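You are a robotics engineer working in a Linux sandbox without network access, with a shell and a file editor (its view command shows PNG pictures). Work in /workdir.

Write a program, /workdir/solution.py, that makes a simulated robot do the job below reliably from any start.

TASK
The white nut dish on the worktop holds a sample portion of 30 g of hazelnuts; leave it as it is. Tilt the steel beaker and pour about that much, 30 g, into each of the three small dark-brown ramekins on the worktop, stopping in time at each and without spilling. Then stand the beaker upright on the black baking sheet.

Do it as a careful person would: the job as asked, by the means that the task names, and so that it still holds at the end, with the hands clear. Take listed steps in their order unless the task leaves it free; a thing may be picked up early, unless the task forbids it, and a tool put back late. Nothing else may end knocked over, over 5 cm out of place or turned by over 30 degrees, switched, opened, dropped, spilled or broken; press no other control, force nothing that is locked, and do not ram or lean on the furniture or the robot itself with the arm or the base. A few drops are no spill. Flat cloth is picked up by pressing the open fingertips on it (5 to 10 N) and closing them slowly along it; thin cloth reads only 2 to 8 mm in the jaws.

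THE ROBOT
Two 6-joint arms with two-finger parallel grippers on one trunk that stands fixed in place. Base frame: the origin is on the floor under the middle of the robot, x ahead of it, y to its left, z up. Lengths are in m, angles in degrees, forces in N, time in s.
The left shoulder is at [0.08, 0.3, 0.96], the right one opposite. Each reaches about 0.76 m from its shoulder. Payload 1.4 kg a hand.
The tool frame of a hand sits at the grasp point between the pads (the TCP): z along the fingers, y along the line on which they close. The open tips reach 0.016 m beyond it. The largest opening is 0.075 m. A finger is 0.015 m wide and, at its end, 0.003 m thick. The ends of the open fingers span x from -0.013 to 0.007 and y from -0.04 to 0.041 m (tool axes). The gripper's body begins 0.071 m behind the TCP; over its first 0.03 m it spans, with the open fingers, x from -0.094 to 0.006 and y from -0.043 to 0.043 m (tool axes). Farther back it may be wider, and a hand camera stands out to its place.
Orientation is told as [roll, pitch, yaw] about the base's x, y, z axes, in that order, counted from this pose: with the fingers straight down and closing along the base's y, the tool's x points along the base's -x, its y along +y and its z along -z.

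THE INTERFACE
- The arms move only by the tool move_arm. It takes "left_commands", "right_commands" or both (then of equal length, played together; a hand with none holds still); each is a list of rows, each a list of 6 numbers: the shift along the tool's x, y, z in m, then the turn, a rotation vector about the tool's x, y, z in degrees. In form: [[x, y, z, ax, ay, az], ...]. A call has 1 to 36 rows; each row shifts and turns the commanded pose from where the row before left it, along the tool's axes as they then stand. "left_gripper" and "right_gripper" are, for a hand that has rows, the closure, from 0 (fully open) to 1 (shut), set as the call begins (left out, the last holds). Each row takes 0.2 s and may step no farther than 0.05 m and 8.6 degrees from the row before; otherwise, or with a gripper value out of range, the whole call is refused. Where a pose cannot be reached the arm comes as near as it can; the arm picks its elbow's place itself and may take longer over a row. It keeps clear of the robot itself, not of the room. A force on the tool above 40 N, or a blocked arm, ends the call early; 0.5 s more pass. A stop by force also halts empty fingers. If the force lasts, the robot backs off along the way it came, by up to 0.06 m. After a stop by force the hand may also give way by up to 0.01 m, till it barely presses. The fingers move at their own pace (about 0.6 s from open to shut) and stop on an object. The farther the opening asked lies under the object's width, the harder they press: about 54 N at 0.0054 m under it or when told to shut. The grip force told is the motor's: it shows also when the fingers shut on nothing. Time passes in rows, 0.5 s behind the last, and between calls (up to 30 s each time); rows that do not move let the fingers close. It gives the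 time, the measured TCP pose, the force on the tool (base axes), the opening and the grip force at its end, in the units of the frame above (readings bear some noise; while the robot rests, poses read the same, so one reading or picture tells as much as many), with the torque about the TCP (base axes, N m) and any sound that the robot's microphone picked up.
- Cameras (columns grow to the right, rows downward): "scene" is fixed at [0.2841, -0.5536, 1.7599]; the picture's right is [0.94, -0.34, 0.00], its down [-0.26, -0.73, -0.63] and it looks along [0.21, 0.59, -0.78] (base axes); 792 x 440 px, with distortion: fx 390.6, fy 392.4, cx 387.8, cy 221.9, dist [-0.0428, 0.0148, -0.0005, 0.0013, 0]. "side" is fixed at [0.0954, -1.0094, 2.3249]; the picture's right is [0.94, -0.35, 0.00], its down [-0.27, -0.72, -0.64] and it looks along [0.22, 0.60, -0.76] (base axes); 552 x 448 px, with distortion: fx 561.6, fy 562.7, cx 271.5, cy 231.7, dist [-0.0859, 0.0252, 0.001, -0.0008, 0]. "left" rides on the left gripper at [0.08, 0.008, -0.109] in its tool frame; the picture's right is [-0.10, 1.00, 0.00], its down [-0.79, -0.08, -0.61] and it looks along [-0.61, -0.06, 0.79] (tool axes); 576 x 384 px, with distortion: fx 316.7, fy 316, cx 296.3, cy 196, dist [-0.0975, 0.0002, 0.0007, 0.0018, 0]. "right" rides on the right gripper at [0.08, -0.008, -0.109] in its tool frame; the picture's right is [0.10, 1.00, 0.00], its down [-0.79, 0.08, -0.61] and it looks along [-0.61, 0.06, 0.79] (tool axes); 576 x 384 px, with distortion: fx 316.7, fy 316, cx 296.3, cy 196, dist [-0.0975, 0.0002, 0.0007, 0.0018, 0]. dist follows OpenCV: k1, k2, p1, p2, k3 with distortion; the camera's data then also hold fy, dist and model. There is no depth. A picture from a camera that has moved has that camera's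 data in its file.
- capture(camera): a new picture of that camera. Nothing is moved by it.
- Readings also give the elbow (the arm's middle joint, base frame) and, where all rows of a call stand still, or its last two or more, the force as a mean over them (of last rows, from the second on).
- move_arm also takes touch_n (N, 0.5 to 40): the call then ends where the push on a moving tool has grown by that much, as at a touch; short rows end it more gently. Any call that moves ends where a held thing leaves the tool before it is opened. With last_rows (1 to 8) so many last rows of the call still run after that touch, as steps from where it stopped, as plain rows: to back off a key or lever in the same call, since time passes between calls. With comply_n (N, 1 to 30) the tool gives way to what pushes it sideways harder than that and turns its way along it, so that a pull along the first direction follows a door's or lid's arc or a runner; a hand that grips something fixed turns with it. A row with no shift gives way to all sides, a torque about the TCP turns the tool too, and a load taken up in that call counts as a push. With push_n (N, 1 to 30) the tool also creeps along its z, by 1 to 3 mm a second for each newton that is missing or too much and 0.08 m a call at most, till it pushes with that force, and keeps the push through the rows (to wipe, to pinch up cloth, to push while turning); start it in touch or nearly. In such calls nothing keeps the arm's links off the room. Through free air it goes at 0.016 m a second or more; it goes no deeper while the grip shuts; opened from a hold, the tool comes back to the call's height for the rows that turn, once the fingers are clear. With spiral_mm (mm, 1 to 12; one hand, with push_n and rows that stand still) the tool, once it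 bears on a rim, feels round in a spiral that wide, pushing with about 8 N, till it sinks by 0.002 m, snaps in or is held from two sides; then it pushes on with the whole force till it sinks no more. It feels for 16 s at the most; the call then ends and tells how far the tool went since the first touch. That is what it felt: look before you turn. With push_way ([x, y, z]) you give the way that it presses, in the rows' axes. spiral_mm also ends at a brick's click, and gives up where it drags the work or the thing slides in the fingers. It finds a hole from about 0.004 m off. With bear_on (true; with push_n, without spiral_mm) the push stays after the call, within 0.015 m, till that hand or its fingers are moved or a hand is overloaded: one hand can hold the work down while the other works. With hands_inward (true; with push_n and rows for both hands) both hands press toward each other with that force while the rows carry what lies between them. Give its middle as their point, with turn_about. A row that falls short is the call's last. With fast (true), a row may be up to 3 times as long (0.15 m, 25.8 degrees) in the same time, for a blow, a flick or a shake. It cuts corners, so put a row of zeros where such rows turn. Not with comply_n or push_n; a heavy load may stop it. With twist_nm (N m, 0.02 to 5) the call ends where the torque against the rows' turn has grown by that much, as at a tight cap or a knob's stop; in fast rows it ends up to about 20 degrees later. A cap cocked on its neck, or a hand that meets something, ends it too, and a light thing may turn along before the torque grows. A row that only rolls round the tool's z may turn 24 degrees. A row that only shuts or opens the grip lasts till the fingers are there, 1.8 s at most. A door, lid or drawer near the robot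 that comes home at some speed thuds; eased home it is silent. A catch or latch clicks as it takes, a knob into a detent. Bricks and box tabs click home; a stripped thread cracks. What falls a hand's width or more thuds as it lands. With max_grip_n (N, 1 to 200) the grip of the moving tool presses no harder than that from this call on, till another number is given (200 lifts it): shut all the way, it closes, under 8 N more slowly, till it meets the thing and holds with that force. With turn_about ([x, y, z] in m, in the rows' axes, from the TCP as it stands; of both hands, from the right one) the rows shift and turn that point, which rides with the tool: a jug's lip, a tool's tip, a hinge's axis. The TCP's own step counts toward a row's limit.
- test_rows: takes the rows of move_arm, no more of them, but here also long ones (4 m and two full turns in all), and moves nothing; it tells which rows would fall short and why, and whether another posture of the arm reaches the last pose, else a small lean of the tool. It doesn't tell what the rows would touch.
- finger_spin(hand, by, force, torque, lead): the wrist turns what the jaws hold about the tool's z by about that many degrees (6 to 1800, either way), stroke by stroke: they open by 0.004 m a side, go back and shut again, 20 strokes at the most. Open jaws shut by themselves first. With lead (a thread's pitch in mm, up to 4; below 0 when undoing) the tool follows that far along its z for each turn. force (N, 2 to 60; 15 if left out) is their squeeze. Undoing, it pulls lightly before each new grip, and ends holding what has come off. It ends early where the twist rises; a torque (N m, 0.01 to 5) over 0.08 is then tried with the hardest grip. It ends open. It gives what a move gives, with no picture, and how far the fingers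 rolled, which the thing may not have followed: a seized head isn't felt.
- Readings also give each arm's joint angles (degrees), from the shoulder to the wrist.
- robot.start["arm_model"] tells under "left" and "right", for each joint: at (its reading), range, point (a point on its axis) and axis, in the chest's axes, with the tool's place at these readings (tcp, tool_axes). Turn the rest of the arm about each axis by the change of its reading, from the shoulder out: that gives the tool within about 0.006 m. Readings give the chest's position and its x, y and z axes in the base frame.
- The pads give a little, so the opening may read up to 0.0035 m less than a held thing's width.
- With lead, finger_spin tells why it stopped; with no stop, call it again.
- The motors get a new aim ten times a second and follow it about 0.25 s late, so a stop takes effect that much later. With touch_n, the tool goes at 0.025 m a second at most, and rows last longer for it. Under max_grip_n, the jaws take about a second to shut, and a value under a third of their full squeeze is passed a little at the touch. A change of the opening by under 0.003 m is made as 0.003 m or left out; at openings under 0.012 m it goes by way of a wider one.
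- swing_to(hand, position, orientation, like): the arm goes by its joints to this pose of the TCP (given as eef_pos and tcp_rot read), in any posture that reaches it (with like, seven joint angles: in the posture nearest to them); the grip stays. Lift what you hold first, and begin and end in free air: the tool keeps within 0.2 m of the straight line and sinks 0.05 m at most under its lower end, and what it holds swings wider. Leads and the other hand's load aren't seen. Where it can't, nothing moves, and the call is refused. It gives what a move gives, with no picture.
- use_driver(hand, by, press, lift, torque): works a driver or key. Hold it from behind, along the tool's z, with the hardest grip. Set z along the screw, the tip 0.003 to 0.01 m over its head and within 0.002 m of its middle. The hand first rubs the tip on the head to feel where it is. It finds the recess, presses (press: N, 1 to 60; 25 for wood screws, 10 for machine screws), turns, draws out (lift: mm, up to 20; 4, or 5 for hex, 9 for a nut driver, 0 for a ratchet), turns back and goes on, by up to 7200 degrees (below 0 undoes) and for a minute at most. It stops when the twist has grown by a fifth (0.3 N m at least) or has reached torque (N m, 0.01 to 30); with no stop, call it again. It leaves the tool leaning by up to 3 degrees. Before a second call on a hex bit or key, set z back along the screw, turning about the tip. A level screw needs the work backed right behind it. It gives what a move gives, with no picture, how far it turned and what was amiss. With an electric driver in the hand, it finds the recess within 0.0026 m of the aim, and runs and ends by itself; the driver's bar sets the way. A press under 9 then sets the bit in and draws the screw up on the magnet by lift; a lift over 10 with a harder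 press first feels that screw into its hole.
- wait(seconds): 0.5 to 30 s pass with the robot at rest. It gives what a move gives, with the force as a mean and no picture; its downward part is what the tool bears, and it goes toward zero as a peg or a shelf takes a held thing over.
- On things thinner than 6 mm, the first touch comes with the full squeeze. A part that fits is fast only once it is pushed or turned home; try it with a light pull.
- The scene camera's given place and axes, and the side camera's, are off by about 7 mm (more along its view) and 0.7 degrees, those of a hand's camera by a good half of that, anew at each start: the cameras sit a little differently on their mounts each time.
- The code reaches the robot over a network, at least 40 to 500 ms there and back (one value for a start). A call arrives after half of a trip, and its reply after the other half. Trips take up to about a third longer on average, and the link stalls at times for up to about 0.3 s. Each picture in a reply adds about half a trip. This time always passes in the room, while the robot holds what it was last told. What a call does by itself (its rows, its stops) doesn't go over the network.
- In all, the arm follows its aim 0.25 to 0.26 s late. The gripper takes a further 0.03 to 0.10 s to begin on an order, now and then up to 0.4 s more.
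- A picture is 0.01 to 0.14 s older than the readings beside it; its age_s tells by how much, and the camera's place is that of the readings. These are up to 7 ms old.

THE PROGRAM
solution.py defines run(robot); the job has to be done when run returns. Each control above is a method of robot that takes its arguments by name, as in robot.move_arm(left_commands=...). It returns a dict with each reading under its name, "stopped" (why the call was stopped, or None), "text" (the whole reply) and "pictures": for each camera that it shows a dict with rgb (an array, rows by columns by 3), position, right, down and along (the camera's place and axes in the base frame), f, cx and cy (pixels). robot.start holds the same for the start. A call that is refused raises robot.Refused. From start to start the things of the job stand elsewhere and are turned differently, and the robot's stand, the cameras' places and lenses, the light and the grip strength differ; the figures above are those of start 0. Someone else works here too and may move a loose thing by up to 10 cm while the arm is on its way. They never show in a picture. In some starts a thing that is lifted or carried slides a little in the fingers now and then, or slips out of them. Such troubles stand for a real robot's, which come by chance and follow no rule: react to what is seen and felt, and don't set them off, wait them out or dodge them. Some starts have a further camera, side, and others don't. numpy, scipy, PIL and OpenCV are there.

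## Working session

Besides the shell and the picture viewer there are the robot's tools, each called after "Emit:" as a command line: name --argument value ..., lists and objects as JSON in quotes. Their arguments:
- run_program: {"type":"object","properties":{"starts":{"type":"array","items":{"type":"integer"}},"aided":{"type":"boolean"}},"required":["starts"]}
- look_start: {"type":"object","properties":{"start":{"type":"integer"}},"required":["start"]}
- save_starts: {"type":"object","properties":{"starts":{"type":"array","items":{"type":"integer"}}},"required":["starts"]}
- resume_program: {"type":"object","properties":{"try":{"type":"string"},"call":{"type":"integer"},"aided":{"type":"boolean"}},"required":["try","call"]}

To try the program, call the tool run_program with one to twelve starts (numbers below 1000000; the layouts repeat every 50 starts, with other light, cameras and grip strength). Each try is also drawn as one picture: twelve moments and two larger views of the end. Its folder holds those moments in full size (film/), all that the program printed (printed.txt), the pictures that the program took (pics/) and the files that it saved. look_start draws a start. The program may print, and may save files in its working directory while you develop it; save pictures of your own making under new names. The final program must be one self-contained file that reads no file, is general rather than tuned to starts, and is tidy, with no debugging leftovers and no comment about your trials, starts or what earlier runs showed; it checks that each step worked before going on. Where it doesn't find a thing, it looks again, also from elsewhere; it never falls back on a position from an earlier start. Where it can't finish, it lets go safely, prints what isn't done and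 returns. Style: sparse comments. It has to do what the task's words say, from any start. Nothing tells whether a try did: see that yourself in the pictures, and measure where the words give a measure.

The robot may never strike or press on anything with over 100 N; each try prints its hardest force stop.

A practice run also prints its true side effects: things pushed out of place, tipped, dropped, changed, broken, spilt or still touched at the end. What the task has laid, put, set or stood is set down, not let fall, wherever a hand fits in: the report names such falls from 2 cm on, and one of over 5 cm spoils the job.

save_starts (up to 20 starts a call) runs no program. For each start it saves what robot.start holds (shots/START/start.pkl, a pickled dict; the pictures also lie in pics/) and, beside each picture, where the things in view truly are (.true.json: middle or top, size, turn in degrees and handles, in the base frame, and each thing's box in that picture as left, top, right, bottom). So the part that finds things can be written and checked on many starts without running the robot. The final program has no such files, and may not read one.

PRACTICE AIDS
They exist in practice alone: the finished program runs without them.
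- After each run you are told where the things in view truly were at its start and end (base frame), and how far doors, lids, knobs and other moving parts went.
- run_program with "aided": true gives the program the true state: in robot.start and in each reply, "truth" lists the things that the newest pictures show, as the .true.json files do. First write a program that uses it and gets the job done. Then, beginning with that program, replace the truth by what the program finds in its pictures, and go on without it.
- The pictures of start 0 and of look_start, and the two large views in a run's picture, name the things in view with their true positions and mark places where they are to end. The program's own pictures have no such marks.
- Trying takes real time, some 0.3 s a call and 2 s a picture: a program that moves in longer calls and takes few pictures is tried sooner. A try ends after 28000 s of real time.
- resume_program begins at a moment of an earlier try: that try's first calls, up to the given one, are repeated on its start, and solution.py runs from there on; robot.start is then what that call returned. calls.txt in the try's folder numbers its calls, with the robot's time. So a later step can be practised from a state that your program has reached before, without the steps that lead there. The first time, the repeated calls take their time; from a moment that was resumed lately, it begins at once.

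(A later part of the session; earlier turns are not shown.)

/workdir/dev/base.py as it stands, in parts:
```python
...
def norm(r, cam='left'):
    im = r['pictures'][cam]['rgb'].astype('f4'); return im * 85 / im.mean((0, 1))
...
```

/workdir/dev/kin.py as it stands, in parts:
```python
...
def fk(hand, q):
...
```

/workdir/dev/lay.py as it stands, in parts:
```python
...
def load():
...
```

```bash
mkdir -p /workdir/src; cd /workdir/src; cat > a_kin.py <<'E'
"""Pours a 30 g portion of hazelnuts into each of three ramekins and stands the beaker on the sheet."""
import itertools

import cv2
import numpy as np
from scipy.optimize import least_squares
from scipy.spatial.transform import Rotation

TOP = 0.92
BEAKER_HEIGHT, BEAKER_FOOT, BEAKER_MOUTH = 0.125, 0.028, 0.036
RAMEKIN_HEIGHT, RAMEKIN_RADIUS = 0.041, 0.044
SHEET_SIZE, SHEET_HEIGHT = (0.24, 0.18), 0.018
PORTION = 30.0

SIDE = {'left': 1.0, 'right': -1.0}
UP = np.array([0.0, 0.0, 1.0])
FINGERS_DOWN = np.diag([-1.0, 1.0, -1.0])
LIMITS = np.array([[-140, 140], [-85, 115], [16, 170], [-84, 84], [-84, 84], [-116.5, 116.5]])
UPPER_ARM, FOREARM, WRIST_TO_TCP = 0.264, np.array([0.245, 0.0, 0.06]), np.array([0.044, 0.0, 0.1663])
STIFFNESS = np.array([80.0, 80, 80, 10, 10, 10])
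FRICTION = np.array([0.3, 0.7, 0.45, 0.5, 0.4, 0.3])
PARKED = np.array([0.0, -42, 135, 62, 0, 0])


class Trouble(Exception):
    pass


# Kinematics. A posture q holds the six joint angles in degrees; a pose is (position, axes).

def turn(axis, degrees):
    angle = np.radians(degrees)
    i, j = (axis + 1) % 3, (axis + 2) % 3
    m = np.zeros(np.shape(angle) + (3, 3))
    m[..., axis, axis] = 1
    m[..., i, i] = m[..., j, j] = np.cos(angle)
    m[..., j, i], m[..., i, j] = np.sin(angle), -np.sin(angle)
    return m


def unit(v):
    return np.asarray(v, float) / np.linalg.norm(v, axis=-1, keepdims=True)


def at_height(xy, z):
    return np.array([xy[0], xy[1], z])


def arm_base(hand):
    return np.array([0.06, 0.3 * SIDE[hand], 0.96])


def bearing(hand, place):
    away = np.asarray(place)[:2] - arm_base(hand)[:2]
    return np.degrees(np.arctan2(away[1], away[0]))


def forward(hand, q):
    """The tool's pose and points along the forearm and wrist."""
    q = np.asarray(q, float)
    axes = turn(2, q[..., 0]) @ turn(1, q[..., 1])
    elbow = arm_base(hand) + turn(2, q[..., 0]) @ [0.02, 0, 0] + axes @ [0, 0, UPPER_ARM]
    axes = axes @ turn(1, q[..., 2] - 90)
    links = [elbow + axes @ (FOREARM * [share, 1, 1]) for share in (0.5, 0.75, 1)]
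    axes = axes @ turn(1, q[..., 3] - 90)
    wrist = links[-1] + axes @ [0, 0, -0.074]
    links.append(wrist + axes @ [0.05, 0, 0])
    axes = axes @ turn(0, q[..., 4]) @ turn(2, q[..., 5]) @ FINGERS_DOWN
    return wrist + axes @ WRIST_TO_TCP, axes, np.stack(links, -2)


def inverse(hand, position, axes):
    wrist = position - axes @ WRIST_TO_TCP - arm_base(hand)
    q1 = np.degrees(np.arctan2(wrist[1], wrist[0]))
    m = turn(2, -q1) @ axes
    pitch = np.degrees(np.arctan2(-m[0, 2], -m[2, 2]))
    m = turn(1, -pitch) @ m
    q5, q6 = np.degrees([np.arcsin(np.clip(m[1, 2], -1, 1)), np.arctan2(-m[0, 1], -m[0, 0])])
    out = np.hypot(wrist[0], wrist[1]) - 0.02 + 0.074 * np.sin(np.radians(pitch))
    up = wrist[2] + 0.074 * np.cos(np.radians(pitch))
    fore = np.linalg.norm(FOREARM)
    bend = np.arccos(np.clip((out ** 2 + up ** 2 - UPPER_ARM ** 2 - fore ** 2) / (2 * UPPER_ARM * fore), -1, 1))
    q2 = np.degrees(np.arctan2(out, up) - np.arctan2(fore * np.sin(bend), UPPER_ARM + fore * np.cos(bend)))
    q3 = np.degrees(bend + np.arctan2(FOREARM[2], FOREARM[0]))
    return np.array([q1, q2, q3, (pitch - q2 - q3) % 360 - 180, q5, q6])


def joint_room(postures):
    """Degrees left to the nearest limit; a bent elbow is kept in hand for lifting the load."""
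    q = np.atleast_2d(postures)
    return min((q - LIMITS[:, 0] - [0, 0, 10, 0, 0, 0]).min(), (LIMITS[:, 1] - q).min())


def hand_axes(heading, pitch, roll=0.0):
    return turn(2, heading) @ turn(1, pitch - 90) @ turn(2, roll) @ FINGERS_DOWN


def camera_mount(hand):
    """The hand camera's place in the tool frame, and its right, down and along axes as rows."""
    s = SIDE[hand]
    u, _, v = np.linalg.svd([[-0.10 * s, 1, 0], [-0.79, -0.08 * s, -0.61], [-0.61, -0.06 * s, 0.79]])
    return np.array([0.08, 0.008 * s, -0.109]), u @ v


def droop(hand, q, load):
    """How far each joint gives under a load (kg) at the tool."""
    height = forward(hand, np.vstack([q, q + 0.01 * np.eye(6)]))[0][:, 2]
    return np.degrees(-9.81 * load * (height[1:] - height[0]) / np.radians(0.01) / STIFFNESS)
E
cd ../dev; python3 - <<'E'
import kin as K, numpy as np
exec(open('../src/a_kin.py').read())
rng=np.random.default_rng(0)
for i in range(5):
    q=rng.uniform([-40,-30,30,-60,-60,-110],[40,60,130,60,60,110]); p,R,_=forward('left',q); print(np.abs(K.fk('left',q)[0]-p).max(), np.abs(inverse('left',p,R)-q).max())
print(forward('right',PARKED))
np.set_printoptions(precision=3,suppress=True,linewidth=150)
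def grip(g,h): return np.array([0,0,h-.125]),hand_axes(0,g)
def pour(hand,G,c,phi,th,psi,z=0.983):
    A=turn(2,phi)@turn(1,th); B=A@turn(2,SIDE[hand]*psi)
    lip=at_height(c,z+max(0,0.125*np.cos(np.radians(th+3.7))-0.005))-0.016*turn(2,phi)[:,0]
    m=lip-A@[0.036,0,0]; return m+B@G[0],B@G[1]
def view(hand,c,head,P,roll,x=0.63,y=-0.2,d=0.22):
    at,C=camera_mount(hand); R=hand_axes(head,P,-SIDE[hand]*roll); ray=unit(np.array([-SIDE[hand]*x,y,1])@C)
    return at_height(c,0.94)-R@(at+d*ray),R,np.degrees(np.arcsin(-(R@ray)[2]))
G=grip(25,.075)
for psi in (65,75,85):
  for r in (0.45,0.55,0.65,0.70,0.72,0.74,0.76):
    c=np.array([0.06+r,-.3]); best=None
    for phi in range(40,150,5):
        Q=[inverse('right',*pour('right',G,c,phi,th,psi)) for th in (70,85,100,110)]
        m=min(joint_room(np.array(Q)*[1,1,1,1,1,0]),30)-max(0,Q[-1][5]-110)
        if best is None or m>best[0]: best=(m,phi,Q)
    print(psi,r,round(best[0]),best[1],best[2][0],best[2][-1])
for P,roll in ((37,85),(30,85),(22,85),(15,85),(22,75),(22,95)):
    for r in np.arange(0.6,0.8,0.005):
        c=np.array([0.06+r,-.3])
        if max(joint_room(inverse('right',*view('right',c,hd,P,roll)[:2])) for hd in range(-30,31,5))<0: break
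    p,R,el=view('right',c,0,P,roll); gb=(R@G[1].T).T@-UP
    print(P,roll,'reach %.3f'%r,'el %.0f'%el,'tcp',p-at_height(c,0),'theta %.0f psi %.0f'%(np.degrees(np.arccos(-gb[2])),np.degrees(np.arctan2(gb[1],gb[0]))))
E
```

```text
5.551115123125783e-17 9.947598300641403e-14
1.1102230246251565e-16 1.4210854715202004e-14
5.551115123125783e-17 2.842170943040401e-14
5.551115123125783e-17 7.105427357601002e-15
1.1102230246251565e-16 5.684341886080802e-14
(array([ 0.21283154, -0.3       ,  0.96690473]), array([[-0.90630779,  0.        ,  0.42261826],
       [ 0.        ,  1.        ,  0.        ],
       [-0.42261826,  0.        , -0.90630779]]), array([[ 0.0288218 , -0.3       ,  1.20969685],
       [ 0.08998785, -0.3       ,  1.20649127],
       [ 0.15115391, -0.3       ,  1.2032857 ],
       [ 0.22774305, -0.3       ,  1.15734983]]))
65 0.45 30 85 [  3.37    1.3   117.057   4.742 -22.511  66.512] [ 13.693  11.161 127.856 -29.535 -49.776 104.178]
65 0.55 30 80 [  3.928  23.374  89.61   11.545 -27.13   63.105] [ 11.648  31.472  98.201 -18.928 -52.551 102.558]
65 0.65 25 90 [  0.985  47.973  50.761  22.97  -16.273  70.705] [  7.726  49.198  69.069 -12.1   -39.329 108.883]
65 0.7 -12 45 [  8.337  68.57   13.761  68.9   -54.865  24.401] [ 11.5    76.068  13.761  86.731 -77.539  32.818]
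65 0.72 -12 45 [  8.081  69.229  13.761  67.923 -54.741  24.79 ] [ 11.174  76.432  13.761  84.894 -77.516  34.327]
65 0.74 -12 45 [  7.84   69.852  13.761  67.003 -54.623  25.154] [ 10.865  76.783  13.761  83.156 -77.485  35.747]
65 0.76 -12 45 [  7.613  70.441  13.761  66.137 -54.511  25.495] [ 10.572  77.123  13.761  81.51  -77.45   37.084]
75 0.45 30 80 [  6.7     1.735 123.365  -9.074 -33.717  61.976] [ 14.331  15.919 132.158 -50.881 -52.716 108.717]
75 0.55 30 80 [  5.141  22.394  98.074  -4.883 -32.314  62.785] [ 11.135  32.958 105.746 -41.989 -49.543 109.334]
75 0.65 30 75 [  5.271  47.684  57.06   12.415 -36.911  60.017] [  9.954  55.219  65.319 -23.237 -53.334 108.586]
75 0.7 2 95 [  0.535  62.981  29.91   19.24  -14.347  71.387] [  5.355  60.533  55.838 -21.4   -28.867 112.049]
75 0.72 -12 40 [  9.458  71.237  13.761  69.778 -66.207  14.383] [ 11.452  78.213  13.761  88.744 -85.648  23.734]
75 0.74 -12 40 [  9.181  71.795  13.761  68.654 -66.087  15.002] [ 11.136  78.457  13.761  84.357 -85.64   27.888]
75 0.76 -12 40 [  8.919  72.324  13.761  67.596 -65.972  15.58 ] [ 10.837  78.725  13.761  80.198 -85.612  31.79 ]
85 0.45 10 145 [-14.83   11.609 119.778 -23.016  46.044  87.054] [-12.921  21.501 136.867 -73.852  42.627 106.489]
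85 0.55 22 145 [-11.669  31.093  92.509 -16.186  43.036  85.692] [ -9.972  36.379 110.447 -62.069  39.69  106.855]
85 0.65 30 120 [ -4.886  45.031  70.557 -12.65   12.286  76.407] [ -1.877  48.904  86.332 -49.295   6.697 109.735]
85 0.7 21 105 [-1.073 57.385 48.126 -2.802 -6.066 72.243] [  2.132  60.15   64.43  -38.707 -12.265 111.087]
85 0.72 1 100 [  0.103  67.649  28.258   7.022 -12.089  70.856] [  3.26   67.013  50.861 -32.123 -18.376 111.551]
85 0.74 -12 120 [-4.172 75.553 13.761 13.59  11.59  76.244] [ -1.595  73.961  36.882 -24.901   6.415 109.755]
85 0.76 -12 120 [-4.041 76.063 13.761 13.074 11.462 76.214] [ -1.543  85.435  13.761 -13.253   6.364 109.758]
37 85 reach 0.640 el 62 tcp [ 0.023 -0.001  1.068] theta 71 psi 57
30 85 reach 0.685 el 57 tcp [ 0.007 -0.001  1.069] theta 74 psi 64
22 85 reach 0.730 el 51 tcp [-0.011 -0.001  1.069] theta 77 psi 72
15 85 reach 0.770 el 45 tcp [-0.027 -0.001  1.067] theta 79 psi 78
22 75 reach 0.725 el 45 tcp [-0.012 -0.021  1.067] theta 68 psi 75
22 95 reach 0.745 el 56 tcp [-0.012  0.019  1.068] theta 85 psi 68
```

```bash
cd /workdir/src; cat > b_arm.py <<'E'


class Arm:
    """Moves one arm through postures, allowing for its droop and friction."""

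    def __init__(self, robot, hand):
        self.robot, self.hand = robot, hand
        self.load = 0.0
        self.take(robot.start)
        self.resync()

    def take(self, reply):
        s, angles = SIDE[self.hand], reply[self.hand + '_joint angles']
        self.measured = np.array([-s * angles[0], angles[1], angles[3], angles[4], s * (angles[5] - 90), s * angles[6]])
        self.opening = reply[self.hand + '_opening']

    def resync(self):
        self.q, self.lead, self.trim = self.measured.copy(), np.zeros(6), np.zeros(6)
        self.command = forward(self.hand, self.q - droop(self.hand, self.q, self.load))[:2]

    @property
    def pose(self):
        return forward(self.hand, self.measured)[:2]

    def rows(self, postures):
        rows = []
        for q in postures:
            self.lead = np.clip(self.lead + 3 * (q - self.q), -FRICTION, FRICTION)
            self.q = np.array(q, float)
            aim = q - droop(self.hand, q, self.load) + self.lead + self.trim
            position, axes, _ = forward(self.hand, np.clip(aim, LIMITS[:, 0] - 1, LIMITS[:, 1] + 1))
            shift = self.command[1].T @ (position - self.command[0])
            spin = Rotation.from_matrix(self.command[1].T @ axes).as_rotvec(degrees=True)
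            parts = int(max(np.linalg.norm(shift) / 0.0499, np.linalg.norm(spin) / 8.59)) + 1
            for k in range(parts):
                done = Rotation.from_rotvec(spin * k / parts, degrees=True).as_matrix()
                rows.append([float(v) for v in np.r_[done.T @ shift, spin] / parts])
            self.command = position, axes
        return rows

    def follow(self, postures, closure=None):
        rows = self.rows(postures)
        for first in range(0, len(rows), 36):
            order = {self.hand + '_commands': rows[first:first + 36]}
            if closure is not None:
                order[self.hand + '_gripper'] = closure
            reply = self.robot.move_arm(**order)
            self.take(reply)
            if reply['stopped']:
                self.resync()
                raise Trouble(f'the {self.hand} arm was stopped: {reply["stopped"]}')

    def steps(self, start, end, stride=0.042, angle=7.5):
        """Postures along the straight way in joint space, one for each row."""
        for count in itertools.count(1):
            path = np.linspace(start, end, count + 1)
            positions, axes, _ = forward(self.hand, path)
            spins = Rotation.from_matrix(np.swapaxes(axes[:-1], 1, 2) @ axes[1:]).magnitude()
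            if np.linalg.norm(np.diff(positions, axis=0), axis=1).max() < stride and np.degrees(spins.max()) < angle:
                return list(path[1:])

    def way(self, *postures, **pace):
        stops = [self.q, *postures]
        return [q for start, end in zip(stops, stops[1:]) for q in self.steps(start, end, **pace)]

    def go(self, *postures, closure=None, **pace):
        self.follow(self.way(*postures, **pace), closure)

    def miss(self):
        return forward(self.hand, self.q)[0] - self.pose[0]

    def settle(self, within=0.002, tries=3):
        for _ in range(tries):
            if np.linalg.norm(self.miss()) < within:
                return
            error = self.q - self.measured
            stuck = np.abs(error) > 0.12
            self.trim += np.where(stuck, np.where(error * self.lead > 0, 0.9, 0.3) * error, 0)
            self.lead = np.where(stuck, FRICTION * np.sign(error), self.lead)
            self.follow([self.q])

    def weigh(self, trust=1.0):
        """Corrects the load from how far the wrist hangs below its posture."""
        per_kg = droop(self.hand, self.q, 1.0)
        self.load = float(np.clip(self.load + trust * (self.measured - self.q)[3] / per_kg[3], 0.05, 0.5))

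    def picture(self):
        return Picture(self.robot.capture(camera=self.hand)['pictures'][self.hand])
E
cd ../dev; cat > hook.py <<'E'


import time, pickle
np.set_printoptions(precision=4, suppress=True, linewidth=170)
class Spy:
    """dev wrapper: logs calls and saves pictures"""
    def __init__(s, robot):
        s._r = robot; s.start = robot.start; s.Refused = robot.Refused; s.n = 0; s.last = robot.start; s.tag = ''; s.truth = robot.start.get('truth'); s.t0 = time.time(); s.calls = 0; s.extra = None
    def __getattr__(s, k):
        f = getattr(s._r, k)
        def g(**a):
            t = time.time(); r = f(**a); s.calls += 1
            if r.get('truth'): s.truth = r['truth']
            if k == 'capture':
                s.n += 1
                pickle.dump(dict(r, readings={k: v for k, v in s.last.items() if k not in ('pictures', 'text', 'arm_model', 'truth')}, extra=s.extra, call=s.calls), open('snap_%03d_%s_%s.pkl' % (s.n, a['camera'], s.tag), 'wb'))
            elif 'clock' in r:
                s.last = r
                odd = [l for l in r['text'].split('\n') if l and not l.startswith(('left_', 'right_', 'chest', 'clock', 'truth'))]
                if odd or r['stopped']: print('   !!', s.calls, k, r['stopped'], odd)
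            return r
        return g
def things(robot, name):
    return [t for t in robot.truth if t['name'] == name]
def note(robot, arm, tag):
    print('%-10s call %d t %.0f real %.0f' % (tag, robot.calls, robot.last['clock'], time.time() - robot.t0), 'dq', (arm.measured - arm.q).round(1), 'miss', (1000 * arm.miss()).round(1), 'load %.3f open %.4f' % (arm.load, arm.opening))
E
cat > f1.py <<'E'
class Picture:
    def __init__(s, d): s.d = d
def view(hand,target,head,P,roll,x=0.63,y=-0.2,d=0.22):
    at,C=camera_mount(hand); R=hand_axes(head,P,-SIDE[hand]*roll); ray=unit(np.array([-SIDE[hand]*x,y,1])@C)
    return inverse(hand, target-R@(at+d*ray),R)
def run(robot):
    robot = Spy(robot); L, A = Arm(robot, 'left'), Arm(robot, 'right'); h = 'right'
    def snap(cam, tag): robot.tag = tag; robot.capture(camera=cam)
    b = np.array(things(robot, 'steel beaker')[0]['centre']); rams = [np.array(t['centre']) for t in things(robot, 'ramekin')]
    L.go(PARKED); A.go(PARKED); note(robot, A, 'park')
    snap('scene', 'park')
    if 'side' in robot.start['pictures']: snap('side', 'park')
    rams = [np.array(t['centre']) for t in things(robot, 'ramekin')]; dish = [np.array(t['centre']) for t in things(robot, 'nut dish')]
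    hd = bearing(h, b); u = turn(2, hd)[:, 0]
    look = view(h, at_height(b, 1.045), hd, 15, 90, d=0.22); print(look, joint_room(look))
    A.go(np.array([0, -25, 100, 45, 0, 30.]), look); note(robot, A, 'look'); snap(h, 'look')
    b = np.array((things(robot, 'steel beaker') or [dict(centre=b)])[0]['centre']); hd = bearing(h, b); u = turn(2, hd)[:, 0]
    R = hand_axes(hd, 20); at = lambda back, up: inverse(h, at_height(b, TOP + .08 + up) - back * u, R)
    A.go(at(.11, .11), at(.11, .04)); note(robot, A, 'far'); snap(h, 'far')
    A.go(at(.065, .005), stride=.025); note(robot, A, 'pre'); A.settle(); note(robot, A, 'pre'); snap(h, 'pre')
    b = np.array((things(robot, 'steel beaker') or [dict(centre=b)])[0]['centre'])
    A.go(at(0, 0), stride=.02); note(robot, A, 'at'); snap(h, 'at')
    A.follow([A.q] * 3, closure=1.0); note(robot, A, 'shut')
    A.load = .27; A.go(at(0.01, .08), stride=.025); note(robot, A, 'lift'); A.weigh(); snap(h, 'lift'); print(things(robot, 'steel beaker'), A.pose[0])
    for i, c in enumerate(sorted(rams, key=lambda c: c[1])):
        q = view(h, at_height(c, .94), bearing(h, c), 22, 75)
        if joint_room(q) < 0: continue
        A.go(q); note(robot, A, 'ram'); A.weigh(.5); snap(h, 'ram%d' % i); print(things(robot, 'steel beaker'), A.pose[0])
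    q = inverse(h, np.array([.58, -.3, 1.13]), hand_axes(0, 10, 75)); A.go(q)
    q = q + [0, -12, 0, 45, -75, 40]; A.go(q); robot.wait(seconds=8); snap(h, 'dump')
E
cd ..; cat src/a_kin.py src/b_arm.py dev/hook.py dev/f1.py > solution.py
```

```text
(no output)
```

Emit:
run_program --starts '[3,4,6,7]' --aided true

```text
start 3: the program ran to its end; ended at 55 s after 28 calls; force stops 0; side effects: steel beaker tipped; spilled 148 ml or g; steel beaker is still touched; something was spilt; picture: runs/013_start3/film.png
truly, at the start (base frame, m): steel beaker middle [0.581, -0.151, 0.983], turned 46.0 degrees; ramekin middle [0.47, -0.025, 0.941], turned -176.0 degrees; ramekin middle [0.523, 0.204, 0.941], turned 3.0 degrees; ramekin middle [0.617, 0.026, 0.941], turned -174.0 degrees; small baking sheet middle [0.563, -0.347, 0.93], turned 94.0 degrees; food box cupboard drawer middle [0.6, -0.265, 0.793], slid to 0.0 (shut 0.0, open 0.41); bowl cupboard drawer middle [0.599, 0.25, 0.792], slid to 0.0 (shut 0.0, open 0.41)
truly, at the end (base frame, m): steel beaker middle [0.364, -0.438, 1.222], turned -97.0 degrees; ramekin middle [0.47, -0.025, 0.941], turned -176.0 degrees; ramekin middle [0.523, 0.204, 0.941], turned 3.0 degrees; ramekin middle [0.617, 0.026, 0.941], turned -174.0 degrees; small baking sheet middle [0.563, -0.347, 0.93], turned 94.0 degrees; red checked tea towel middle [0.608, -0.632, 1.362], its own corners [[0.6, -0.586, 1.217], [0.594, -0.672, 1.207], [0.612, -0.68, 1.212], [0.608, -0.592, 1.205]], 6% lying open; bowl cupboard drawer middle [0.599, 0.25, 0.792], slid to 0.0 (shut 0.0, open 0.41)
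truly, parts that move: food box cupboard drawer slides from 0 (shut) to 410 (open) mm: 0 at the start, 0 to 0 on the way, 0 at the end; bowl cupboard drawer slides from 0 (shut) to 410 (open) mm: 0 at the start, 0 to 0 on the way, 0 at the end; switch turns from 0 (shut) to 14 (open) degrees: 0 at the start, 0 to 0 on the way, 0 at the end; lid turns from 0 (shut) to 82 (open) degrees: -0 at the start, -0 to -0 on the way, -0 at the end
  7.9] load 0.000 open 0.0751
   !! 10 move_arm None ["right joints allow a turn about the tool's z of: [120.0, -120.0]"]
   !! 11 move_arm None ["right joints allow a turn about the tool's z of: [120.0, -120.0]"]
   !! 12 move_arm None ["right joints allow a turn about the tool's z of: [120.0, -120.0]"]
pre        call 12 t 20 real 42 dq [-0.3  0.1  0.4 -0.4  0.6 -0. ] miss [0.5 0.6 2.3] load 0.000 open 0.0751
   !! 14 move_arm None ["right joints allow a turn about the tool's z of: [120.0, -120.0]"]
at         call 14 t 22 real 50 dq [-0.1  0.2  0.1  0.   0.4  0.1] miss [ 0.6 -0.4  3.2] load 0.000 open 0.0751
   !! 16 move_arm None ["right joints allow a turn about the tool's z of: [120.0, -120.0]"]
shut       call 16 t 25 real 57 dq [-0.2  0.3 -0.2  0.1  0.7 -0.2] miss [-0.3 -0.8  2.2] load 0.000 open 0.0629
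   !! 17 move_arm None ["right joints allow a turn about the tool's z of: [120.0, -110.0]"]
lift       call 17 t 27 real 64 dq [-0.3  0.5  0.1  0.2  0.6 -0.1] miss [-0.5  0.5  6.2] load 0.270 open 0.0629
[{'name': 'steel beaker', 'centre': [0.572, -0.154, 1.057], 'size': [0.072, 0.072, 0.125], 'yaw': 42.0, 'tilt': 3, 'foot_top_z': [0.992, 1.122]}] [ 0.5719 -0.1542  1.0738]
   !! 19 move_arm None ["right joints allow a turn about the tool's z of: [190.0, -40.0]"]
ram        call 19 t 31 real 82 dq [-0.4  0.   0.2  0.2  0.6 -0.4] miss [-0.5  1.7  2.7] load 0.283 open 0.0626
[{'name': 'steel beaker', 'centre': [0.481, -0.058, 1.056], 'size': [0.072, 0.072, 0.125], 'yaw': 66.0, 'tilt': 71, 'foot_top_z': [0.987, 1.124]}] [ 0.4724 -0.051   1.0646]
   !! 21 move_arm None ["right joints allow a turn about the tool's z of: [190.0, -40.0]"]
ram        call 21 t 34 real 95 dq [-0.2  0.2 -0.3  0.9  1.  -0.4] miss [ 0.2 -0.2  2.8] load 0.290 open 0.0626
[{'name': 'steel beaker', 'centre': [0.625, -0.003, 1.055], 'size': [0.072, 0.072, 0.125], 'yaw': 63.0, 'tilt': 71, 'foot_top_z': [0.987, 1.124]}] [0.6173 0.0018 1.0645]
   !! 23 move_arm None ["right joints allow a turn about the tool's z of: [190.0, -40.0]"]
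ram        call 23 t 36 real 104 dq [-0.2 -0.3 -0.  -0.1  1.1 -0.6] miss [ 1.  -1.  -3.2] load 0.324 open 0.0629
[{'name': 'steel beaker', 'centre': [0.539, 0.181, 1.058], 'size': [0.072, 0.072, 0.125], 'yaw': 80.0, 'tilt': 71, 'foot_top_z': [0.99, 1.127]}] [0.5296 0.1818 1.0705]
   !! 25 move_arm None ["right joints allow a turn about the tool's z of: [190.0, -40.0]"]
   !! 26 move_arm None ["right joints allow a turn about the tool's z of: [240.0, 0.0]"]

start 4: the program ran to its end; ended at 40 s after 26 calls; force stops 0; side effects: steel beaker tipped; spilled 78 ml or g; steel beaker is still touched; something was spilt; picture: runs/013_start4/film.png
truly, at the start (base frame, m): steel beaker middle [0.675, -0.162, 0.983], turned 36.0 degrees; ramekin middle [0.427, -0.043, 0.941], turned -33.0 degrees; ramekin middle [0.476, 0.164, 0.941], turned -169.0 degrees; ramekin middle [0.619, 0.039, 0.941], turned 24.0 degrees; small baking sheet middle [0.463, -0.284, 0.929], turned 110.0 degrees; bowl cupboard drawer middle [0.599, 0.25, 0.792], slid to 0.0 (shut 0.0, open 0.41); front right hob knob middle [0.391, 0.66, 0.805], turned to -0.0 degrees (shut 0.0, open 240.0)
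truly, at the end (base frame, m): steel beaker middle [0.343, -0.46, 1.238], turned -91.0 degrees; ramekin middle [0.427, -0.043, 0.941], turned -33.0 degrees; ramekin middle [0.476, 0.164, 0.941], turned -169.0 degrees; ramekin middle [0.619, 0.039, 0.941], turned 24.0 degrees; small baking sheet middle [0.463, -0.284, 0.929], turned 110.0 degrees; red checked tea towel middle [0.608, -0.632, 1.362], its own corners [[0.6, -0.586, 1.217], [0.594, -0.672, 1.207], [0.612, -0.68, 1.212], [0.608, -0.592, 1.205]], 6% lying open; bowl cupboard drawer middle [0.599, 0.25, 0.792], slid to 0.0 (shut 0.0, open 0.41); front right hob knob middle [0.391, 0.66, 0.805], turned to -0.0 degrees (shut 0.0, open 240.0)
truly, parts that move: bowl cupboard drawer slides from 0 (shut) to 410 (open) mm: 0 at the start, 0 to 0 on the way, 0 at the end; front right hob knob turns from 0 (shut) to 240 (open) degrees: -0 at the start, -0 to -0 on the way, -0 at the end; food box cupboard drawer slides from 0 (shut) to 410 (open) mm: 0 at the start, 0 to 0 on the way, 0 at the end; switch turns from 0 (shut) to 14 (open) degrees: 0 at the start, 0 to 0 on the way, 0 at the end; lid turns from 0 (shut) to 82 (open) degrees: -0 at the start, -0 to -0 on the way, -0 at the end
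 load 0.000 open 0.0750
   !! 9 move_arm None ["right joints allow a turn about the tool's z of: [120.0, -120.0]"]
pre        call 9 t 12 real 30 dq [-0.2  0.2 -0.1  0.7  0.2 -0.1] miss [0.3 1.9 3.1] load 0.000 open 0.0750
   !! 10 move_arm None ["right joints allow a turn about the tool's z of: [110.0, -120.0]"]
pre        call 10 t 13 real 32 dq [-0.   0.1 -0.  -0.2  0.1 -0.2] miss [-0.8 -0.1 -0.4] load 0.000 open 0.0750
   !! 12 move_arm None ["right joints allow a turn about the tool's z of: [110.0, -120.0]"]
at         call 12 t 15 real 36 dq [-0.   0.2  0.4 -0.7  0.1 -0.2] miss [-0.3  0.   2.6] load 0.000 open 0.0750
   !! 14 move_arm None ["right joints allow a turn about the tool's z of: [110.0, -120.0]"]
shut       call 14 t 16 real 42 dq [-0.   0.1  0.3 -0.7 -0.1 -0.2] miss [-0.7  0.5  0.7] load 0.000 open 0.0645
   !! 15 move_arm None ["right joints allow a turn about the tool's z of: [110.0, -110.0]"]
lift       call 15 t 18 real 47 dq [-0.   0.2  0.2  0.6  0.  -0.3] miss [1.2 0.6 6. ] load 0.270 open 0.0645
[{'name': 'steel beaker', 'centre': [0.663, -0.163, 1.057], 'size': [0.072, 0.072, 0.125], 'yaw': 35.0, 'tilt': 1, 'foot_top_z': [0.994, 1.121]}] [ 0.664  -0.1647  1.074 ]
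   !! 17 move_arm None ["right joints allow a turn about the tool's z of: [190.0, -40.0]"]
ram        call 17 t 21 real 60 dq [-0.2 -0.2 -0.2  0.2  0.6 -0.4] miss [ 0.1  0.  -1.4] load 0.318 open 0.0645
[{'name': 'steel beaker', 'centre': [0.442, -0.076, 1.068], 'size': [0.072, 0.072, 0.125], 'yaw': 62.0, 'tilt': 71, 'foot_top_z': [1.0, 1.137]}] [ 0.4293 -0.0673  1.0687]
   !! 19 move_arm None ["right joints allow a turn about the tool's z of: [190.0, -40.0]"]
ram        call 19 t 23 real 70 dq [-0.1 -0.2  0.7 -0.3  0.4 -0.5] miss [0.9 0.5 3.6] load 0.326 open 0.0645
[{'name': 'steel beaker', 'centre': [0.63, 0.005, 1.062], 'size': [0.072, 0.072, 0.125], 'yaw': 58.0, 'tilt': 71, 'foot_top_z': [0.993, 1.13]}] [0.6189 0.014  1.0637]
   !! 21 move_arm None ["right joints allow a turn about the tool's z of: [190.0, -40.0]"]
ram        call 21 t 25 real 78 dq [-0.1  0.3  0.3 -0.5  0.8 -0.5] miss [ 0.7 -2.2  4.2] load 0.314 open 0.0645
[{'name': 'steel beaker', 'centre': [0.496, 0.142, 1.058], 'size': [0.072, 0.072, 0.125], 'yaw': 76.0, 'tilt': 71, 'foot_top_z': [0.99, 1.127]}] [0.4832 0.1431 1.0631]
   !! 23 move_arm None ["right joints allow a turn about the tool's z of: [190.0, -40.0]"]
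   !! 24 move_arm None ["right joints allow a turn about the tool's z of: [240.0, 0.0]"]

start 6: the program ran to its end; ended at 42 s after 28 calls; force stops 0; side effects: steel beaker tipped; spilled 104 ml or g; steel beaker is still touched; something was spilt; picture: runs/013_start6/film.png
truly, at the start (base frame, m): steel beaker middle [0.609, -0.034, 0.983], turned -12.0 degrees; ramekin middle [0.464, 0.008, 0.941], turned 52.0 degrees; ramekin middle [0.427, 0.244, 0.941], turned 16.0 degrees; ramekin middle [0.631, 0.121, 0.941], turned -6.0 degrees; small baking sheet middle [0.466, -0.279, 0.929], turned 0.0 degrees; bowl cupboard drawer middle [0.599, 0.25, 0.792], slid to 0.0 (shut 0.0, open 0.41); front right hob knob middle [0.391, 0.66, 0.805], turned to -0.0 degrees (shut 0.0, open 240.0)
truly, at the end (base frame, m): steel beaker middle [0.355, -0.442, 1.224], turned -40.0 degrees; ramekin middle [0.464, 0.008, 0.941], turned 52.0 degrees; ramekin middle [0.427, 0.244, 0.941], turned 16.0 degrees; ramekin middle [0.631, 0.121, 0.941], turned -6.0 degrees; small baking sheet middle [0.466, -0.279, 0.929], turned 0.0 degrees; red checked tea towel middle [0.608, -0.632, 1.362], its own corners [[0.6, -0.586, 1.217], [0.594, -0.672, 1.207], [0.612, -0.68, 1.212], [0.608, -0.592, 1.205]], 6% lying open; bowl cupboard drawer middle [0.599, 0.25, 0.792], slid to 0.0 (shut 0.0, open 0.41); front right hob knob middle [0.391, 0.66, 0.805], turned to -0.0 degrees (shut 0.0, open 240.0)
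truly, parts that move: bowl cupboard drawer slides from 0 (shut) to 410 (open) mm: 0 at the start, 0 to 0 on the way, 0 at the end; front right hob knob turns from 0 (shut) to 240 (open) degrees: -0 at the start, -0 to -0 on the way, -0 at the end; food box cupboard drawer slides from 0 (shut) to 410 (open) mm: 0 at the start, 0 to 0 on the way, 0 at the end; switch turns from 0 (shut) to 14 (open) degrees: 0 at the start, 0 to 0 on the way, 0 at the end; lid turns from 0 (shut) to 82 (open) degrees: -0 at the start, -0 to -0 on the way, -0 at the end
  5.7  3.1] load 0.000 open 0.0750
   !! 10 move_arm None ["right joints allow a turn about the tool's z of: [110.0, -120.0]"]
   !! 11 move_arm None ["right joints allow a turn about the tool's z of: [120.0, -120.0]"]
   !! 12 move_arm None ["right joints allow a turn about the tool's z of: [110.0, -120.0]"]
pre        call 12 t 15 real 33 dq [-0.1  0.1  0.1  0.   0.2 -0.1] miss [0.4 0.  1.4] load 0.000 open 0.0750
   !! 14 move_arm None ["right joints allow a turn about the tool's z of: [110.0, -120.0]"]
at         call 14 t 16 real 37 dq [-0.1  0.1  0.3 -0.5  0.2 -0.1] miss [-0.1 -0.2  1.7] load 0.000 open 0.0750
   !! 16 move_arm None ["right joints allow a turn about the tool's z of: [110.0, -120.0]"]
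shut       call 16 t 18 real 44 dq [-0.2  0.4 -0.6  0.4 -0.1 -0. ] miss [-2.1  1.1  0.9] load 0.000 open 0.0658
   !! 17 move_arm None ["right joints allow a turn about the tool's z of: [110.0, -120.0]"]
lift       call 17 t 19 real 48 dq [-0.3  0.9 -0.5  0.4  0.4 -0.2] miss [-2.4  0.3  5.7] load 0.270 open 0.0658
[{'name': 'steel beaker', 'centre': [0.6, -0.035, 1.057], 'size': [0.072, 0.072, 0.125], 'yaw': -9.0, 'tilt': 4, 'foot_top_z': [0.991, 1.124]}] [ 0.6024 -0.0387  1.0743]
   !! 19 move_arm None ["right joints allow a turn about the tool's z of: [190.0, -40.0]"]
ram        call 19 t 22 real 63 dq [-0.   0.3 -0.4  0.4  0.  -0.8] miss [-0.4 -0.5  1. ] load 0.302 open 0.0656
[{'name': 'steel beaker', 'centre': [0.473, -0.024, 1.054], 'size': [0.072, 0.072, 0.125], 'yaw': 42.0, 'tilt': 65, 'foot_top_z': [0.987, 1.121]}] [ 0.4678 -0.0157  1.0663]
   !! 21 move_arm None ["right joints allow a turn about the tool's z of: [20.0, -40.0]"]
ram        call 21 t 24 real 72 dq [ 0.2 -0.1  0.4 -0.2  0.4 -0.6] miss [ 2.1 -2.6  1.6] load 0.319 open 0.0658
[{'name': 'steel beaker', 'centre': [0.637, 0.094, 1.052], 'size': [0.072, 0.072, 0.125], 'yaw': 42.0, 'tilt': 65, 'foot_top_z': [0.985, 1.12]}] [0.6319 0.0994 1.0657]
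   !! 23 move_arm None ["right joints allow a turn about the tool's z of: [190.0, -40.0]"]
ram        call 23 t 26 real 79 dq [ 0.6  0.6 -0.1 -0.2  0.1 -0.7] miss [ 5.4 -5.8  5.2] load 0.310 open 0.0658
[{'name': 'steel beaker', 'centre': [0.438, 0.224, 1.045], 'size': [0.072, 0.072, 0.125], 'yaw': 62.0, 'tilt': 65, 'foot_top_z': [0.978, 1.112]}] [0.4325 0.228  1.0621]
   !! 25 move_arm None ["right joints allow a turn about the tool's z of: [190.0, -40.0]"]
   !! 26 move_arm None ["right joints allow a turn about the tool's z of: [250.0, 0.0]"]

start 7: the program ran to its end; ended at 46 s after 28 calls; force stops 0; side effects: steel beaker tipped; spilled 192 ml or g; steel beaker is still touched; something was spilt; picture: runs/013_start7/film.png
truly, at the start (base frame, m): steel beaker middle [0.638, -0.162, 0.983], turned 59.0 degrees; ramekin middle [0.461, -0.113, 0.941], turned -96.0 degrees; ramekin middle [0.469, 0.078, 0.941], turned 161.0 degrees; ramekin middle [0.622, 0.03, 0.941], turned 116.0 degrees; small baking sheet middle [0.612, -0.393, 0.93], turned -153.0 degrees; food box cupboard drawer middle [0.6, -0.315, 0.793], slid to 0.0 (shut 0.0, open 0.41); bowl cupboard drawer middle [0.599, 0.2, 0.792], slid to 0.0 (shut 0.0, open 0.41); front right hob knob middle [0.391, 0.61, 0.805], turned to -0.0 degrees (shut 0.0, open 240.0)
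truly, at the end (base frame, m): steel beaker middle [0.378, -0.446, 1.2], turned -94.0 degrees; ramekin middle [0.461, -0.113, 0.941], turned -96.0 degrees; ramekin middle [0.469, 0.078, 0.941], turned 161.0 degrees; ramekin middle [0.622, 0.03, 0.941], turned 116.0 degrees; small baking sheet middle [0.612, -0.393, 0.93], turned -153.0 degrees; red checked tea towel middle [0.608, -0.682, 1.362], its own corners [[0.6, -0.636, 1.217], [0.594, -0.722, 1.207], [0.612, -0.73, 1.212], [0.608, -0.642, 1.205]], 6% lying open; front right hob knob middle [0.391, 0.61, 0.805], turned to -0.0 degrees (shut 0.0, open 240.0); bowl cupboard drawer middle [0.599, 0.2, 0.792], slid to 0.0 (shut 0.0, open 0.41)
truly, parts that move: food box cupboard drawer slides from 0 (shut) to 410 (open) mm: 0 at the start, 0 to 0 on the way, 0 at the end; bowl cupboard drawer slides from 0 (shut) to 410 (open) mm: 0 at the start, 0 to 0 on the way, 0 at the end; front right hob knob turns from 0 (shut) to 240 (open) degrees: -0 at the start, -0 to -0 on the way, -0 at the end; switch turns from 0 (shut) to 14 (open) degrees: 0 at the start, 0 to 0 on the way, 0 at the end; lid turns from 0 (shut) to 82 (open) degrees: -0 at the start, -0 to -0 on the way, -0 at the end
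5  1.6  4.8] load 0.000 open 0.0749
   !! 10 move_arm None ["right joints allow a turn about the tool's z of: [120.0, -110.0]"]
   !! 11 move_arm None ["right joints allow a turn about the tool's z of: [120.0, -120.0]"]
   !! 12 move_arm None ["right joints allow a turn about the tool's z of: [120.0, -120.0]"]
pre        call 12 t 17 real 37 dq [-0.1 -0.   0.2  0.2  0.2  0.2] miss [1.  1.  2.3] load 0.000 open 0.0749
   !! 14 move_arm None ["right joints allow a turn about the tool's z of: [120.0, -110.0]"]
at         call 14 t 19 real 42 dq [-0.1 -0.4  0.7 -0.6  0.3  0.2] miss [ 1.1  0.9 -0.6] load 0.000 open 0.0749
   !! 16 move_arm None ["right joints allow a turn about the tool's z of: [120.0, -110.0]"]
shut       call 16 t 21 real 50 dq [-0.2 -0.3 -0.1  0.4  0.6  0.6] miss [ 0.4  1.2 -2.2] load 0.000 open 0.0624
   !! 17 move_arm None ["right joints allow a turn about the tool's z of: [120.0, -110.0]"]
lift       call 17 t 22 real 56 dq [-0.2 -0.1  0.4  0.3  0.4  0.4] miss [1.4 1.8 4.1] load 0.270 open 0.0624
[{'name': 'steel beaker', 'centre': [0.637, -0.166, 1.055], 'size': [0.072, 0.072, 0.125], 'yaw': 41.0, 'tilt': 3, 'foot_top_z': [0.99, 1.12]}] [ 0.6269 -0.1662  1.0759]
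   !! 19 move_arm None ["right joints allow a turn about the tool's z of: [190.0, -40.0]"]
ram        call 19 t 26 real 71 dq [-0.2 -0.3  0.   0.3  0.1  0. ] miss [ 0.5  1.8 -0.7] load 0.297 open 0.0612
[{'name': 'steel beaker', 'centre': [0.467, -0.138, 1.04], 'size': [0.072, 0.072, 0.125], 'yaw': 64.0, 'tilt': 64, 'foot_top_z': [0.966, 1.113]}] [ 0.4586 -0.1392  1.068 ]
   !! 21 move_arm None ["right joints allow a turn about the tool's z of: [190.0, -40.0]"]
ram        call 21 t 28 real 81 dq [ 0.  -0.8  1.1 -0.4  0.3  0. ] miss [ 2.8  0.8 -1.4] load 0.311 open 0.0612
[{'name': 'steel beaker', 'centre': [0.629, 0.005, 1.039], 'size': [0.072, 0.072, 0.125], 'yaw': 70.0, 'tilt': 64, 'foot_top_z': [0.966, 1.113]}] [0.6197 0.0048 1.0687]
   !! 23 move_arm None ["right joints allow a turn about the tool's z of: [190.0, -40.0]"]
ram        call 23 t 30 real 89 dq [-0.3 -0.2  0.   0.7  0.  -0.2] miss [-0.7  3.3  1.7] load 0.295 open 0.0612
[{'name': 'steel beaker', 'centre': [0.482, 0.05, 1.034], 'size': [0.072, 0.072, 0.125], 'yaw': 82.0, 'tilt': 63, 'foot_top_z': [0.961, 1.108]}] [0.4753 0.0509 1.0657]
   !! 25 move_arm None ["right joints allow a turn about the tool's z of: [190.0, -40.0]"]
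   !! 26 move_arm None ["right joints allow a turn about the tool's z of: [240.0, -10.0]"]
```

```bash
cd /workdir; sed -i "s/'clock', 'truth'))\]/'clock', 'truth')) and 'joints allow' not in l]/" dev/hook.py; cat > dev/seq.py <<'E'
import sys,glob,pickle,cv2,numpy as np,re
run,pat,box,sc,cols=sys.argv[1],sys.argv[2],[int(v) for v in sys.argv[3].split(',')],float(sys.argv[4]),int(sys.argv[5])
ims=[]
for f in sorted(glob.glob(f'/workdir/runs/{run}*/snap*')):
    k=f.split('/')[-1][9:-4]
    if not re.search(pat,k): continue
    im=list(pickle.load(open(f,'rb'))['pictures'].values())[0]['rgb'][:,:,::-1].astype('f4');im=im*85/im.mean()
    im=(np.clip(im/220,0,1)**0.6*255).astype('u1')[box[1]:box[3],box[0]:box[2]]
    im=cv2.resize(im,None,fx=sc,fy=sc,interpolation=cv2.INTER_CUBIC if sc>1 else cv2.INTER_AREA);cv2.putText(im,f.split('/')[-2][9:]+' '+f.split('/')[-1][5:8]+k,(4,14),0,0.5,(0,0,255),1);ims.append(im)
while len(ims)%cols: ims.append(ims[0]*0)
cv2.imwrite('/workdir/m.png',np.vstack([np.hstack(ims[i:i+cols]) for i in range(0,len(ims),cols)]))
E
python3 dev/seq.py 013 'right_(look|pre|lift|ram1)' 0,0,576,384 0.8 4
```

```text
(no output)
```

View /workdir/m.png

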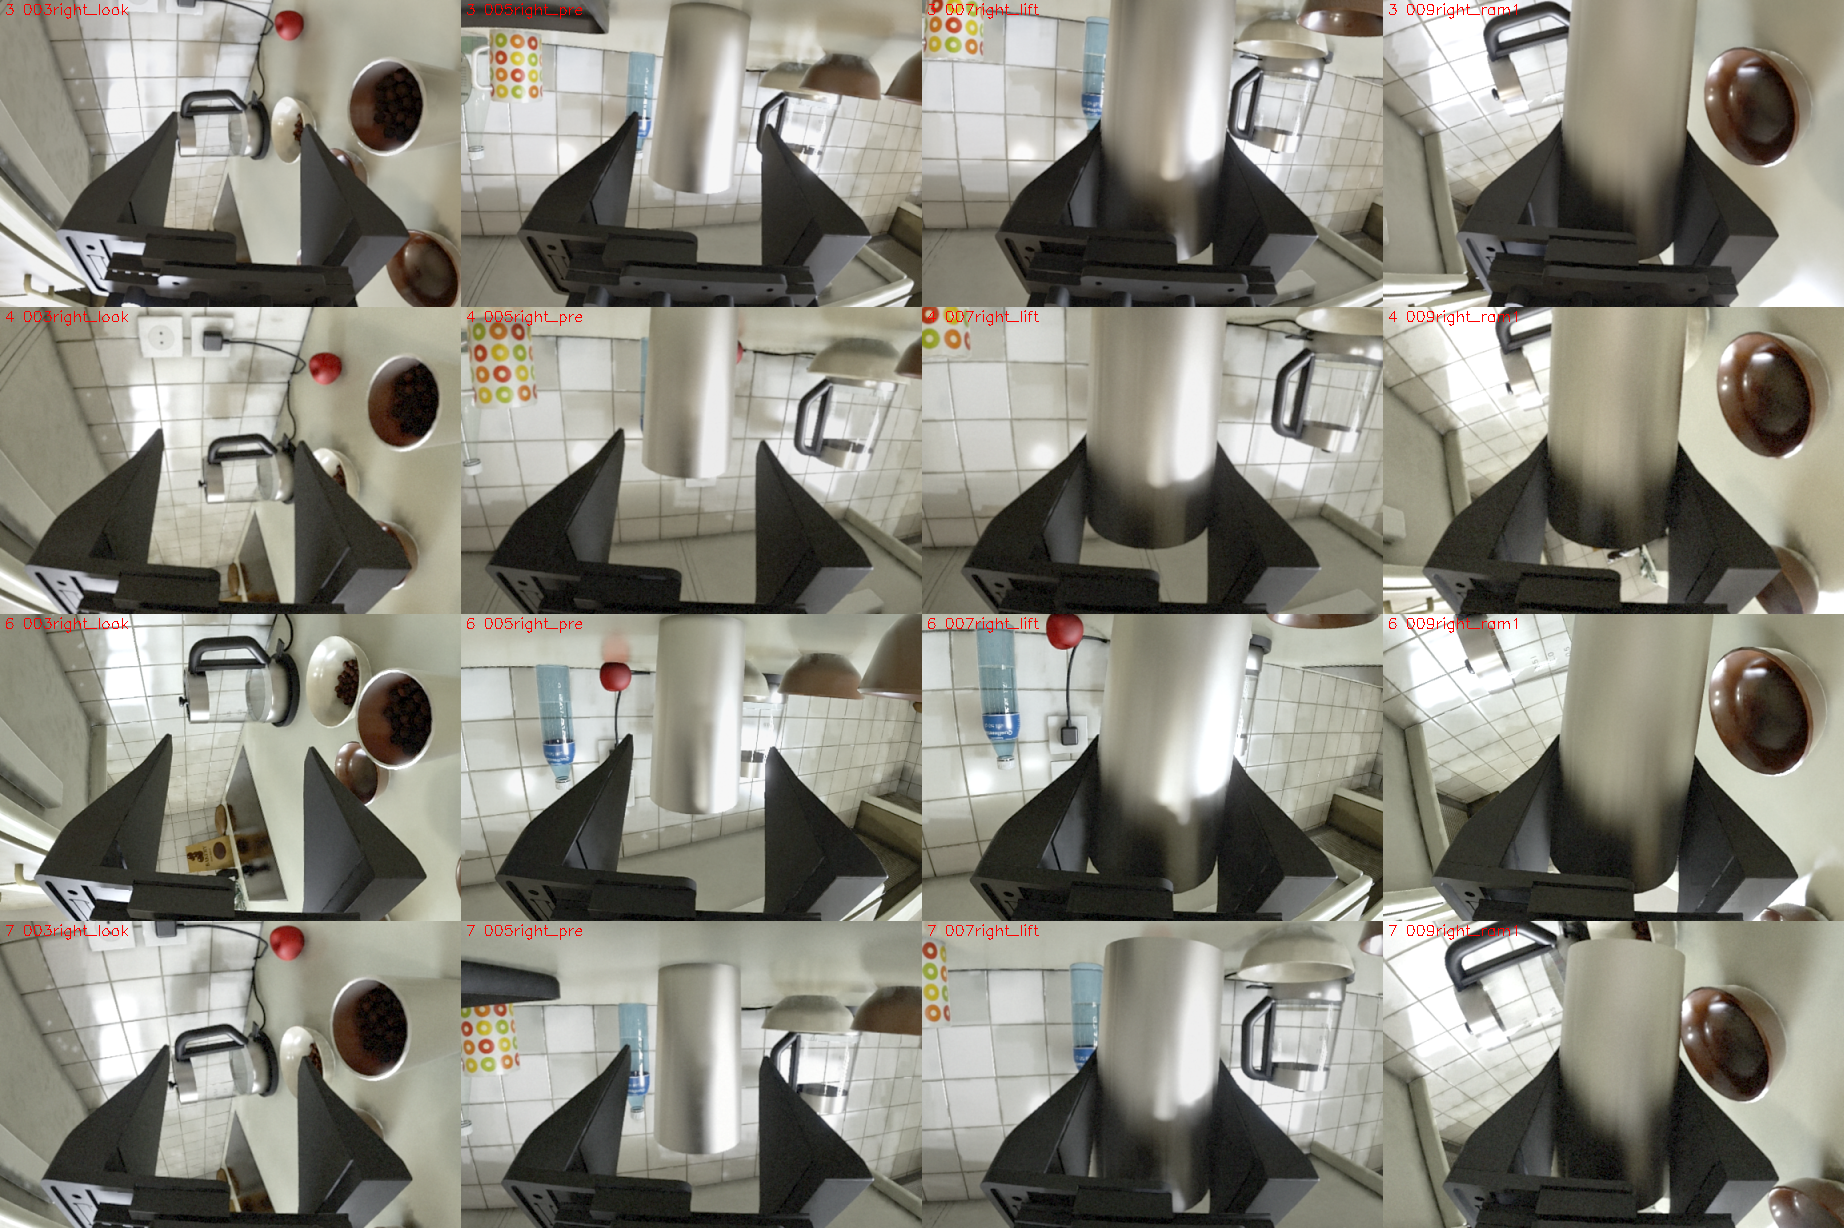

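```bash
cd /workdir/src; cat > c_pic.py <<'E'


# Seeing.

class Picture:
    def __init__(self, data):
        self.rgb = np.asarray(data['rgb'], np.float32)
        self.eye = np.array(data['position'], float)
        self.axes = np.array([data['right'], data['down'], data['along']], float)
        self.focal = np.array([data['f'], data.get('fy', data['f'])])
        self.middle = np.array([data['cx'], data['cy']])
        self.dist = data.get('dist', [0] * 5)

    def project(self, points):
        seen = (np.asarray(points) - self.eye) @ self.axes.T
        depth = np.maximum(seen[..., 2], 1e-3)
        x, y = seen[..., 0] / depth, seen[..., 1] / depth
        k1, k2, p1, p2, k3 = self.dist
        r2 = x * x + y * y
        gain = 1 + r2 * (k1 + r2 * (k2 + r2 * k3))
        bent = np.stack([x * gain + 2 * p1 * x * y + p2 * (r2 + 2 * x * x),
                         y * gain + p1 * (r2 + 2 * y * y) + 2 * p2 * x * y], -1)
        return np.where(r2[..., None] < 2.2, bent * self.focal + self.middle, -1e3)

    def sample(self, points, image=None):
        """Colours at a 2-D array of points; NaN outside the picture."""
        pixels = self.project(points).astype(np.float32)
        return cv2.remap(self.rgb if image is None else image, pixels, None, cv2.INTER_LINEAR,
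                         borderValue=(np.nan,) * 3)


def grid(xs, ys, z):
    x, y = np.meshgrid(xs, ys, indexing='ij')
    return np.stack([x, y, np.full_like(x, z)], -1)
E
cd ../dev; cat > z.py <<'E'
import lay
for f in ('a_kin','c_pic'): exec(open(f'../src/{f}.py').read())
Ls=lay.load(); ims=[]
for s in (1,4,7,13,15,17,21,25,31,35,36,38):
    for c in ('scene','side'):
        P=Picture(Ls[s]['st']['pictures'][c]); m=P.sample(grid(np.arange(1.0,.3,-.003),np.arange(.45,-.55,-.003),.961))
        m=np.nan_to_num(m); m=(np.clip(m/np.median(m)/2.2,0,1)**.7*255).astype('u1')[:,:,::-1].copy(); cv2.putText(m,str(s)+c,(4,14),0,.5,(0,0,255),1); ims.append(m)
cv2.imwrite('../m.png',np.vstack([np.hstack(ims[i:i+6]) for i in range(0,24,6)]))
E
python3 z.py
```

```text
(no output)
```

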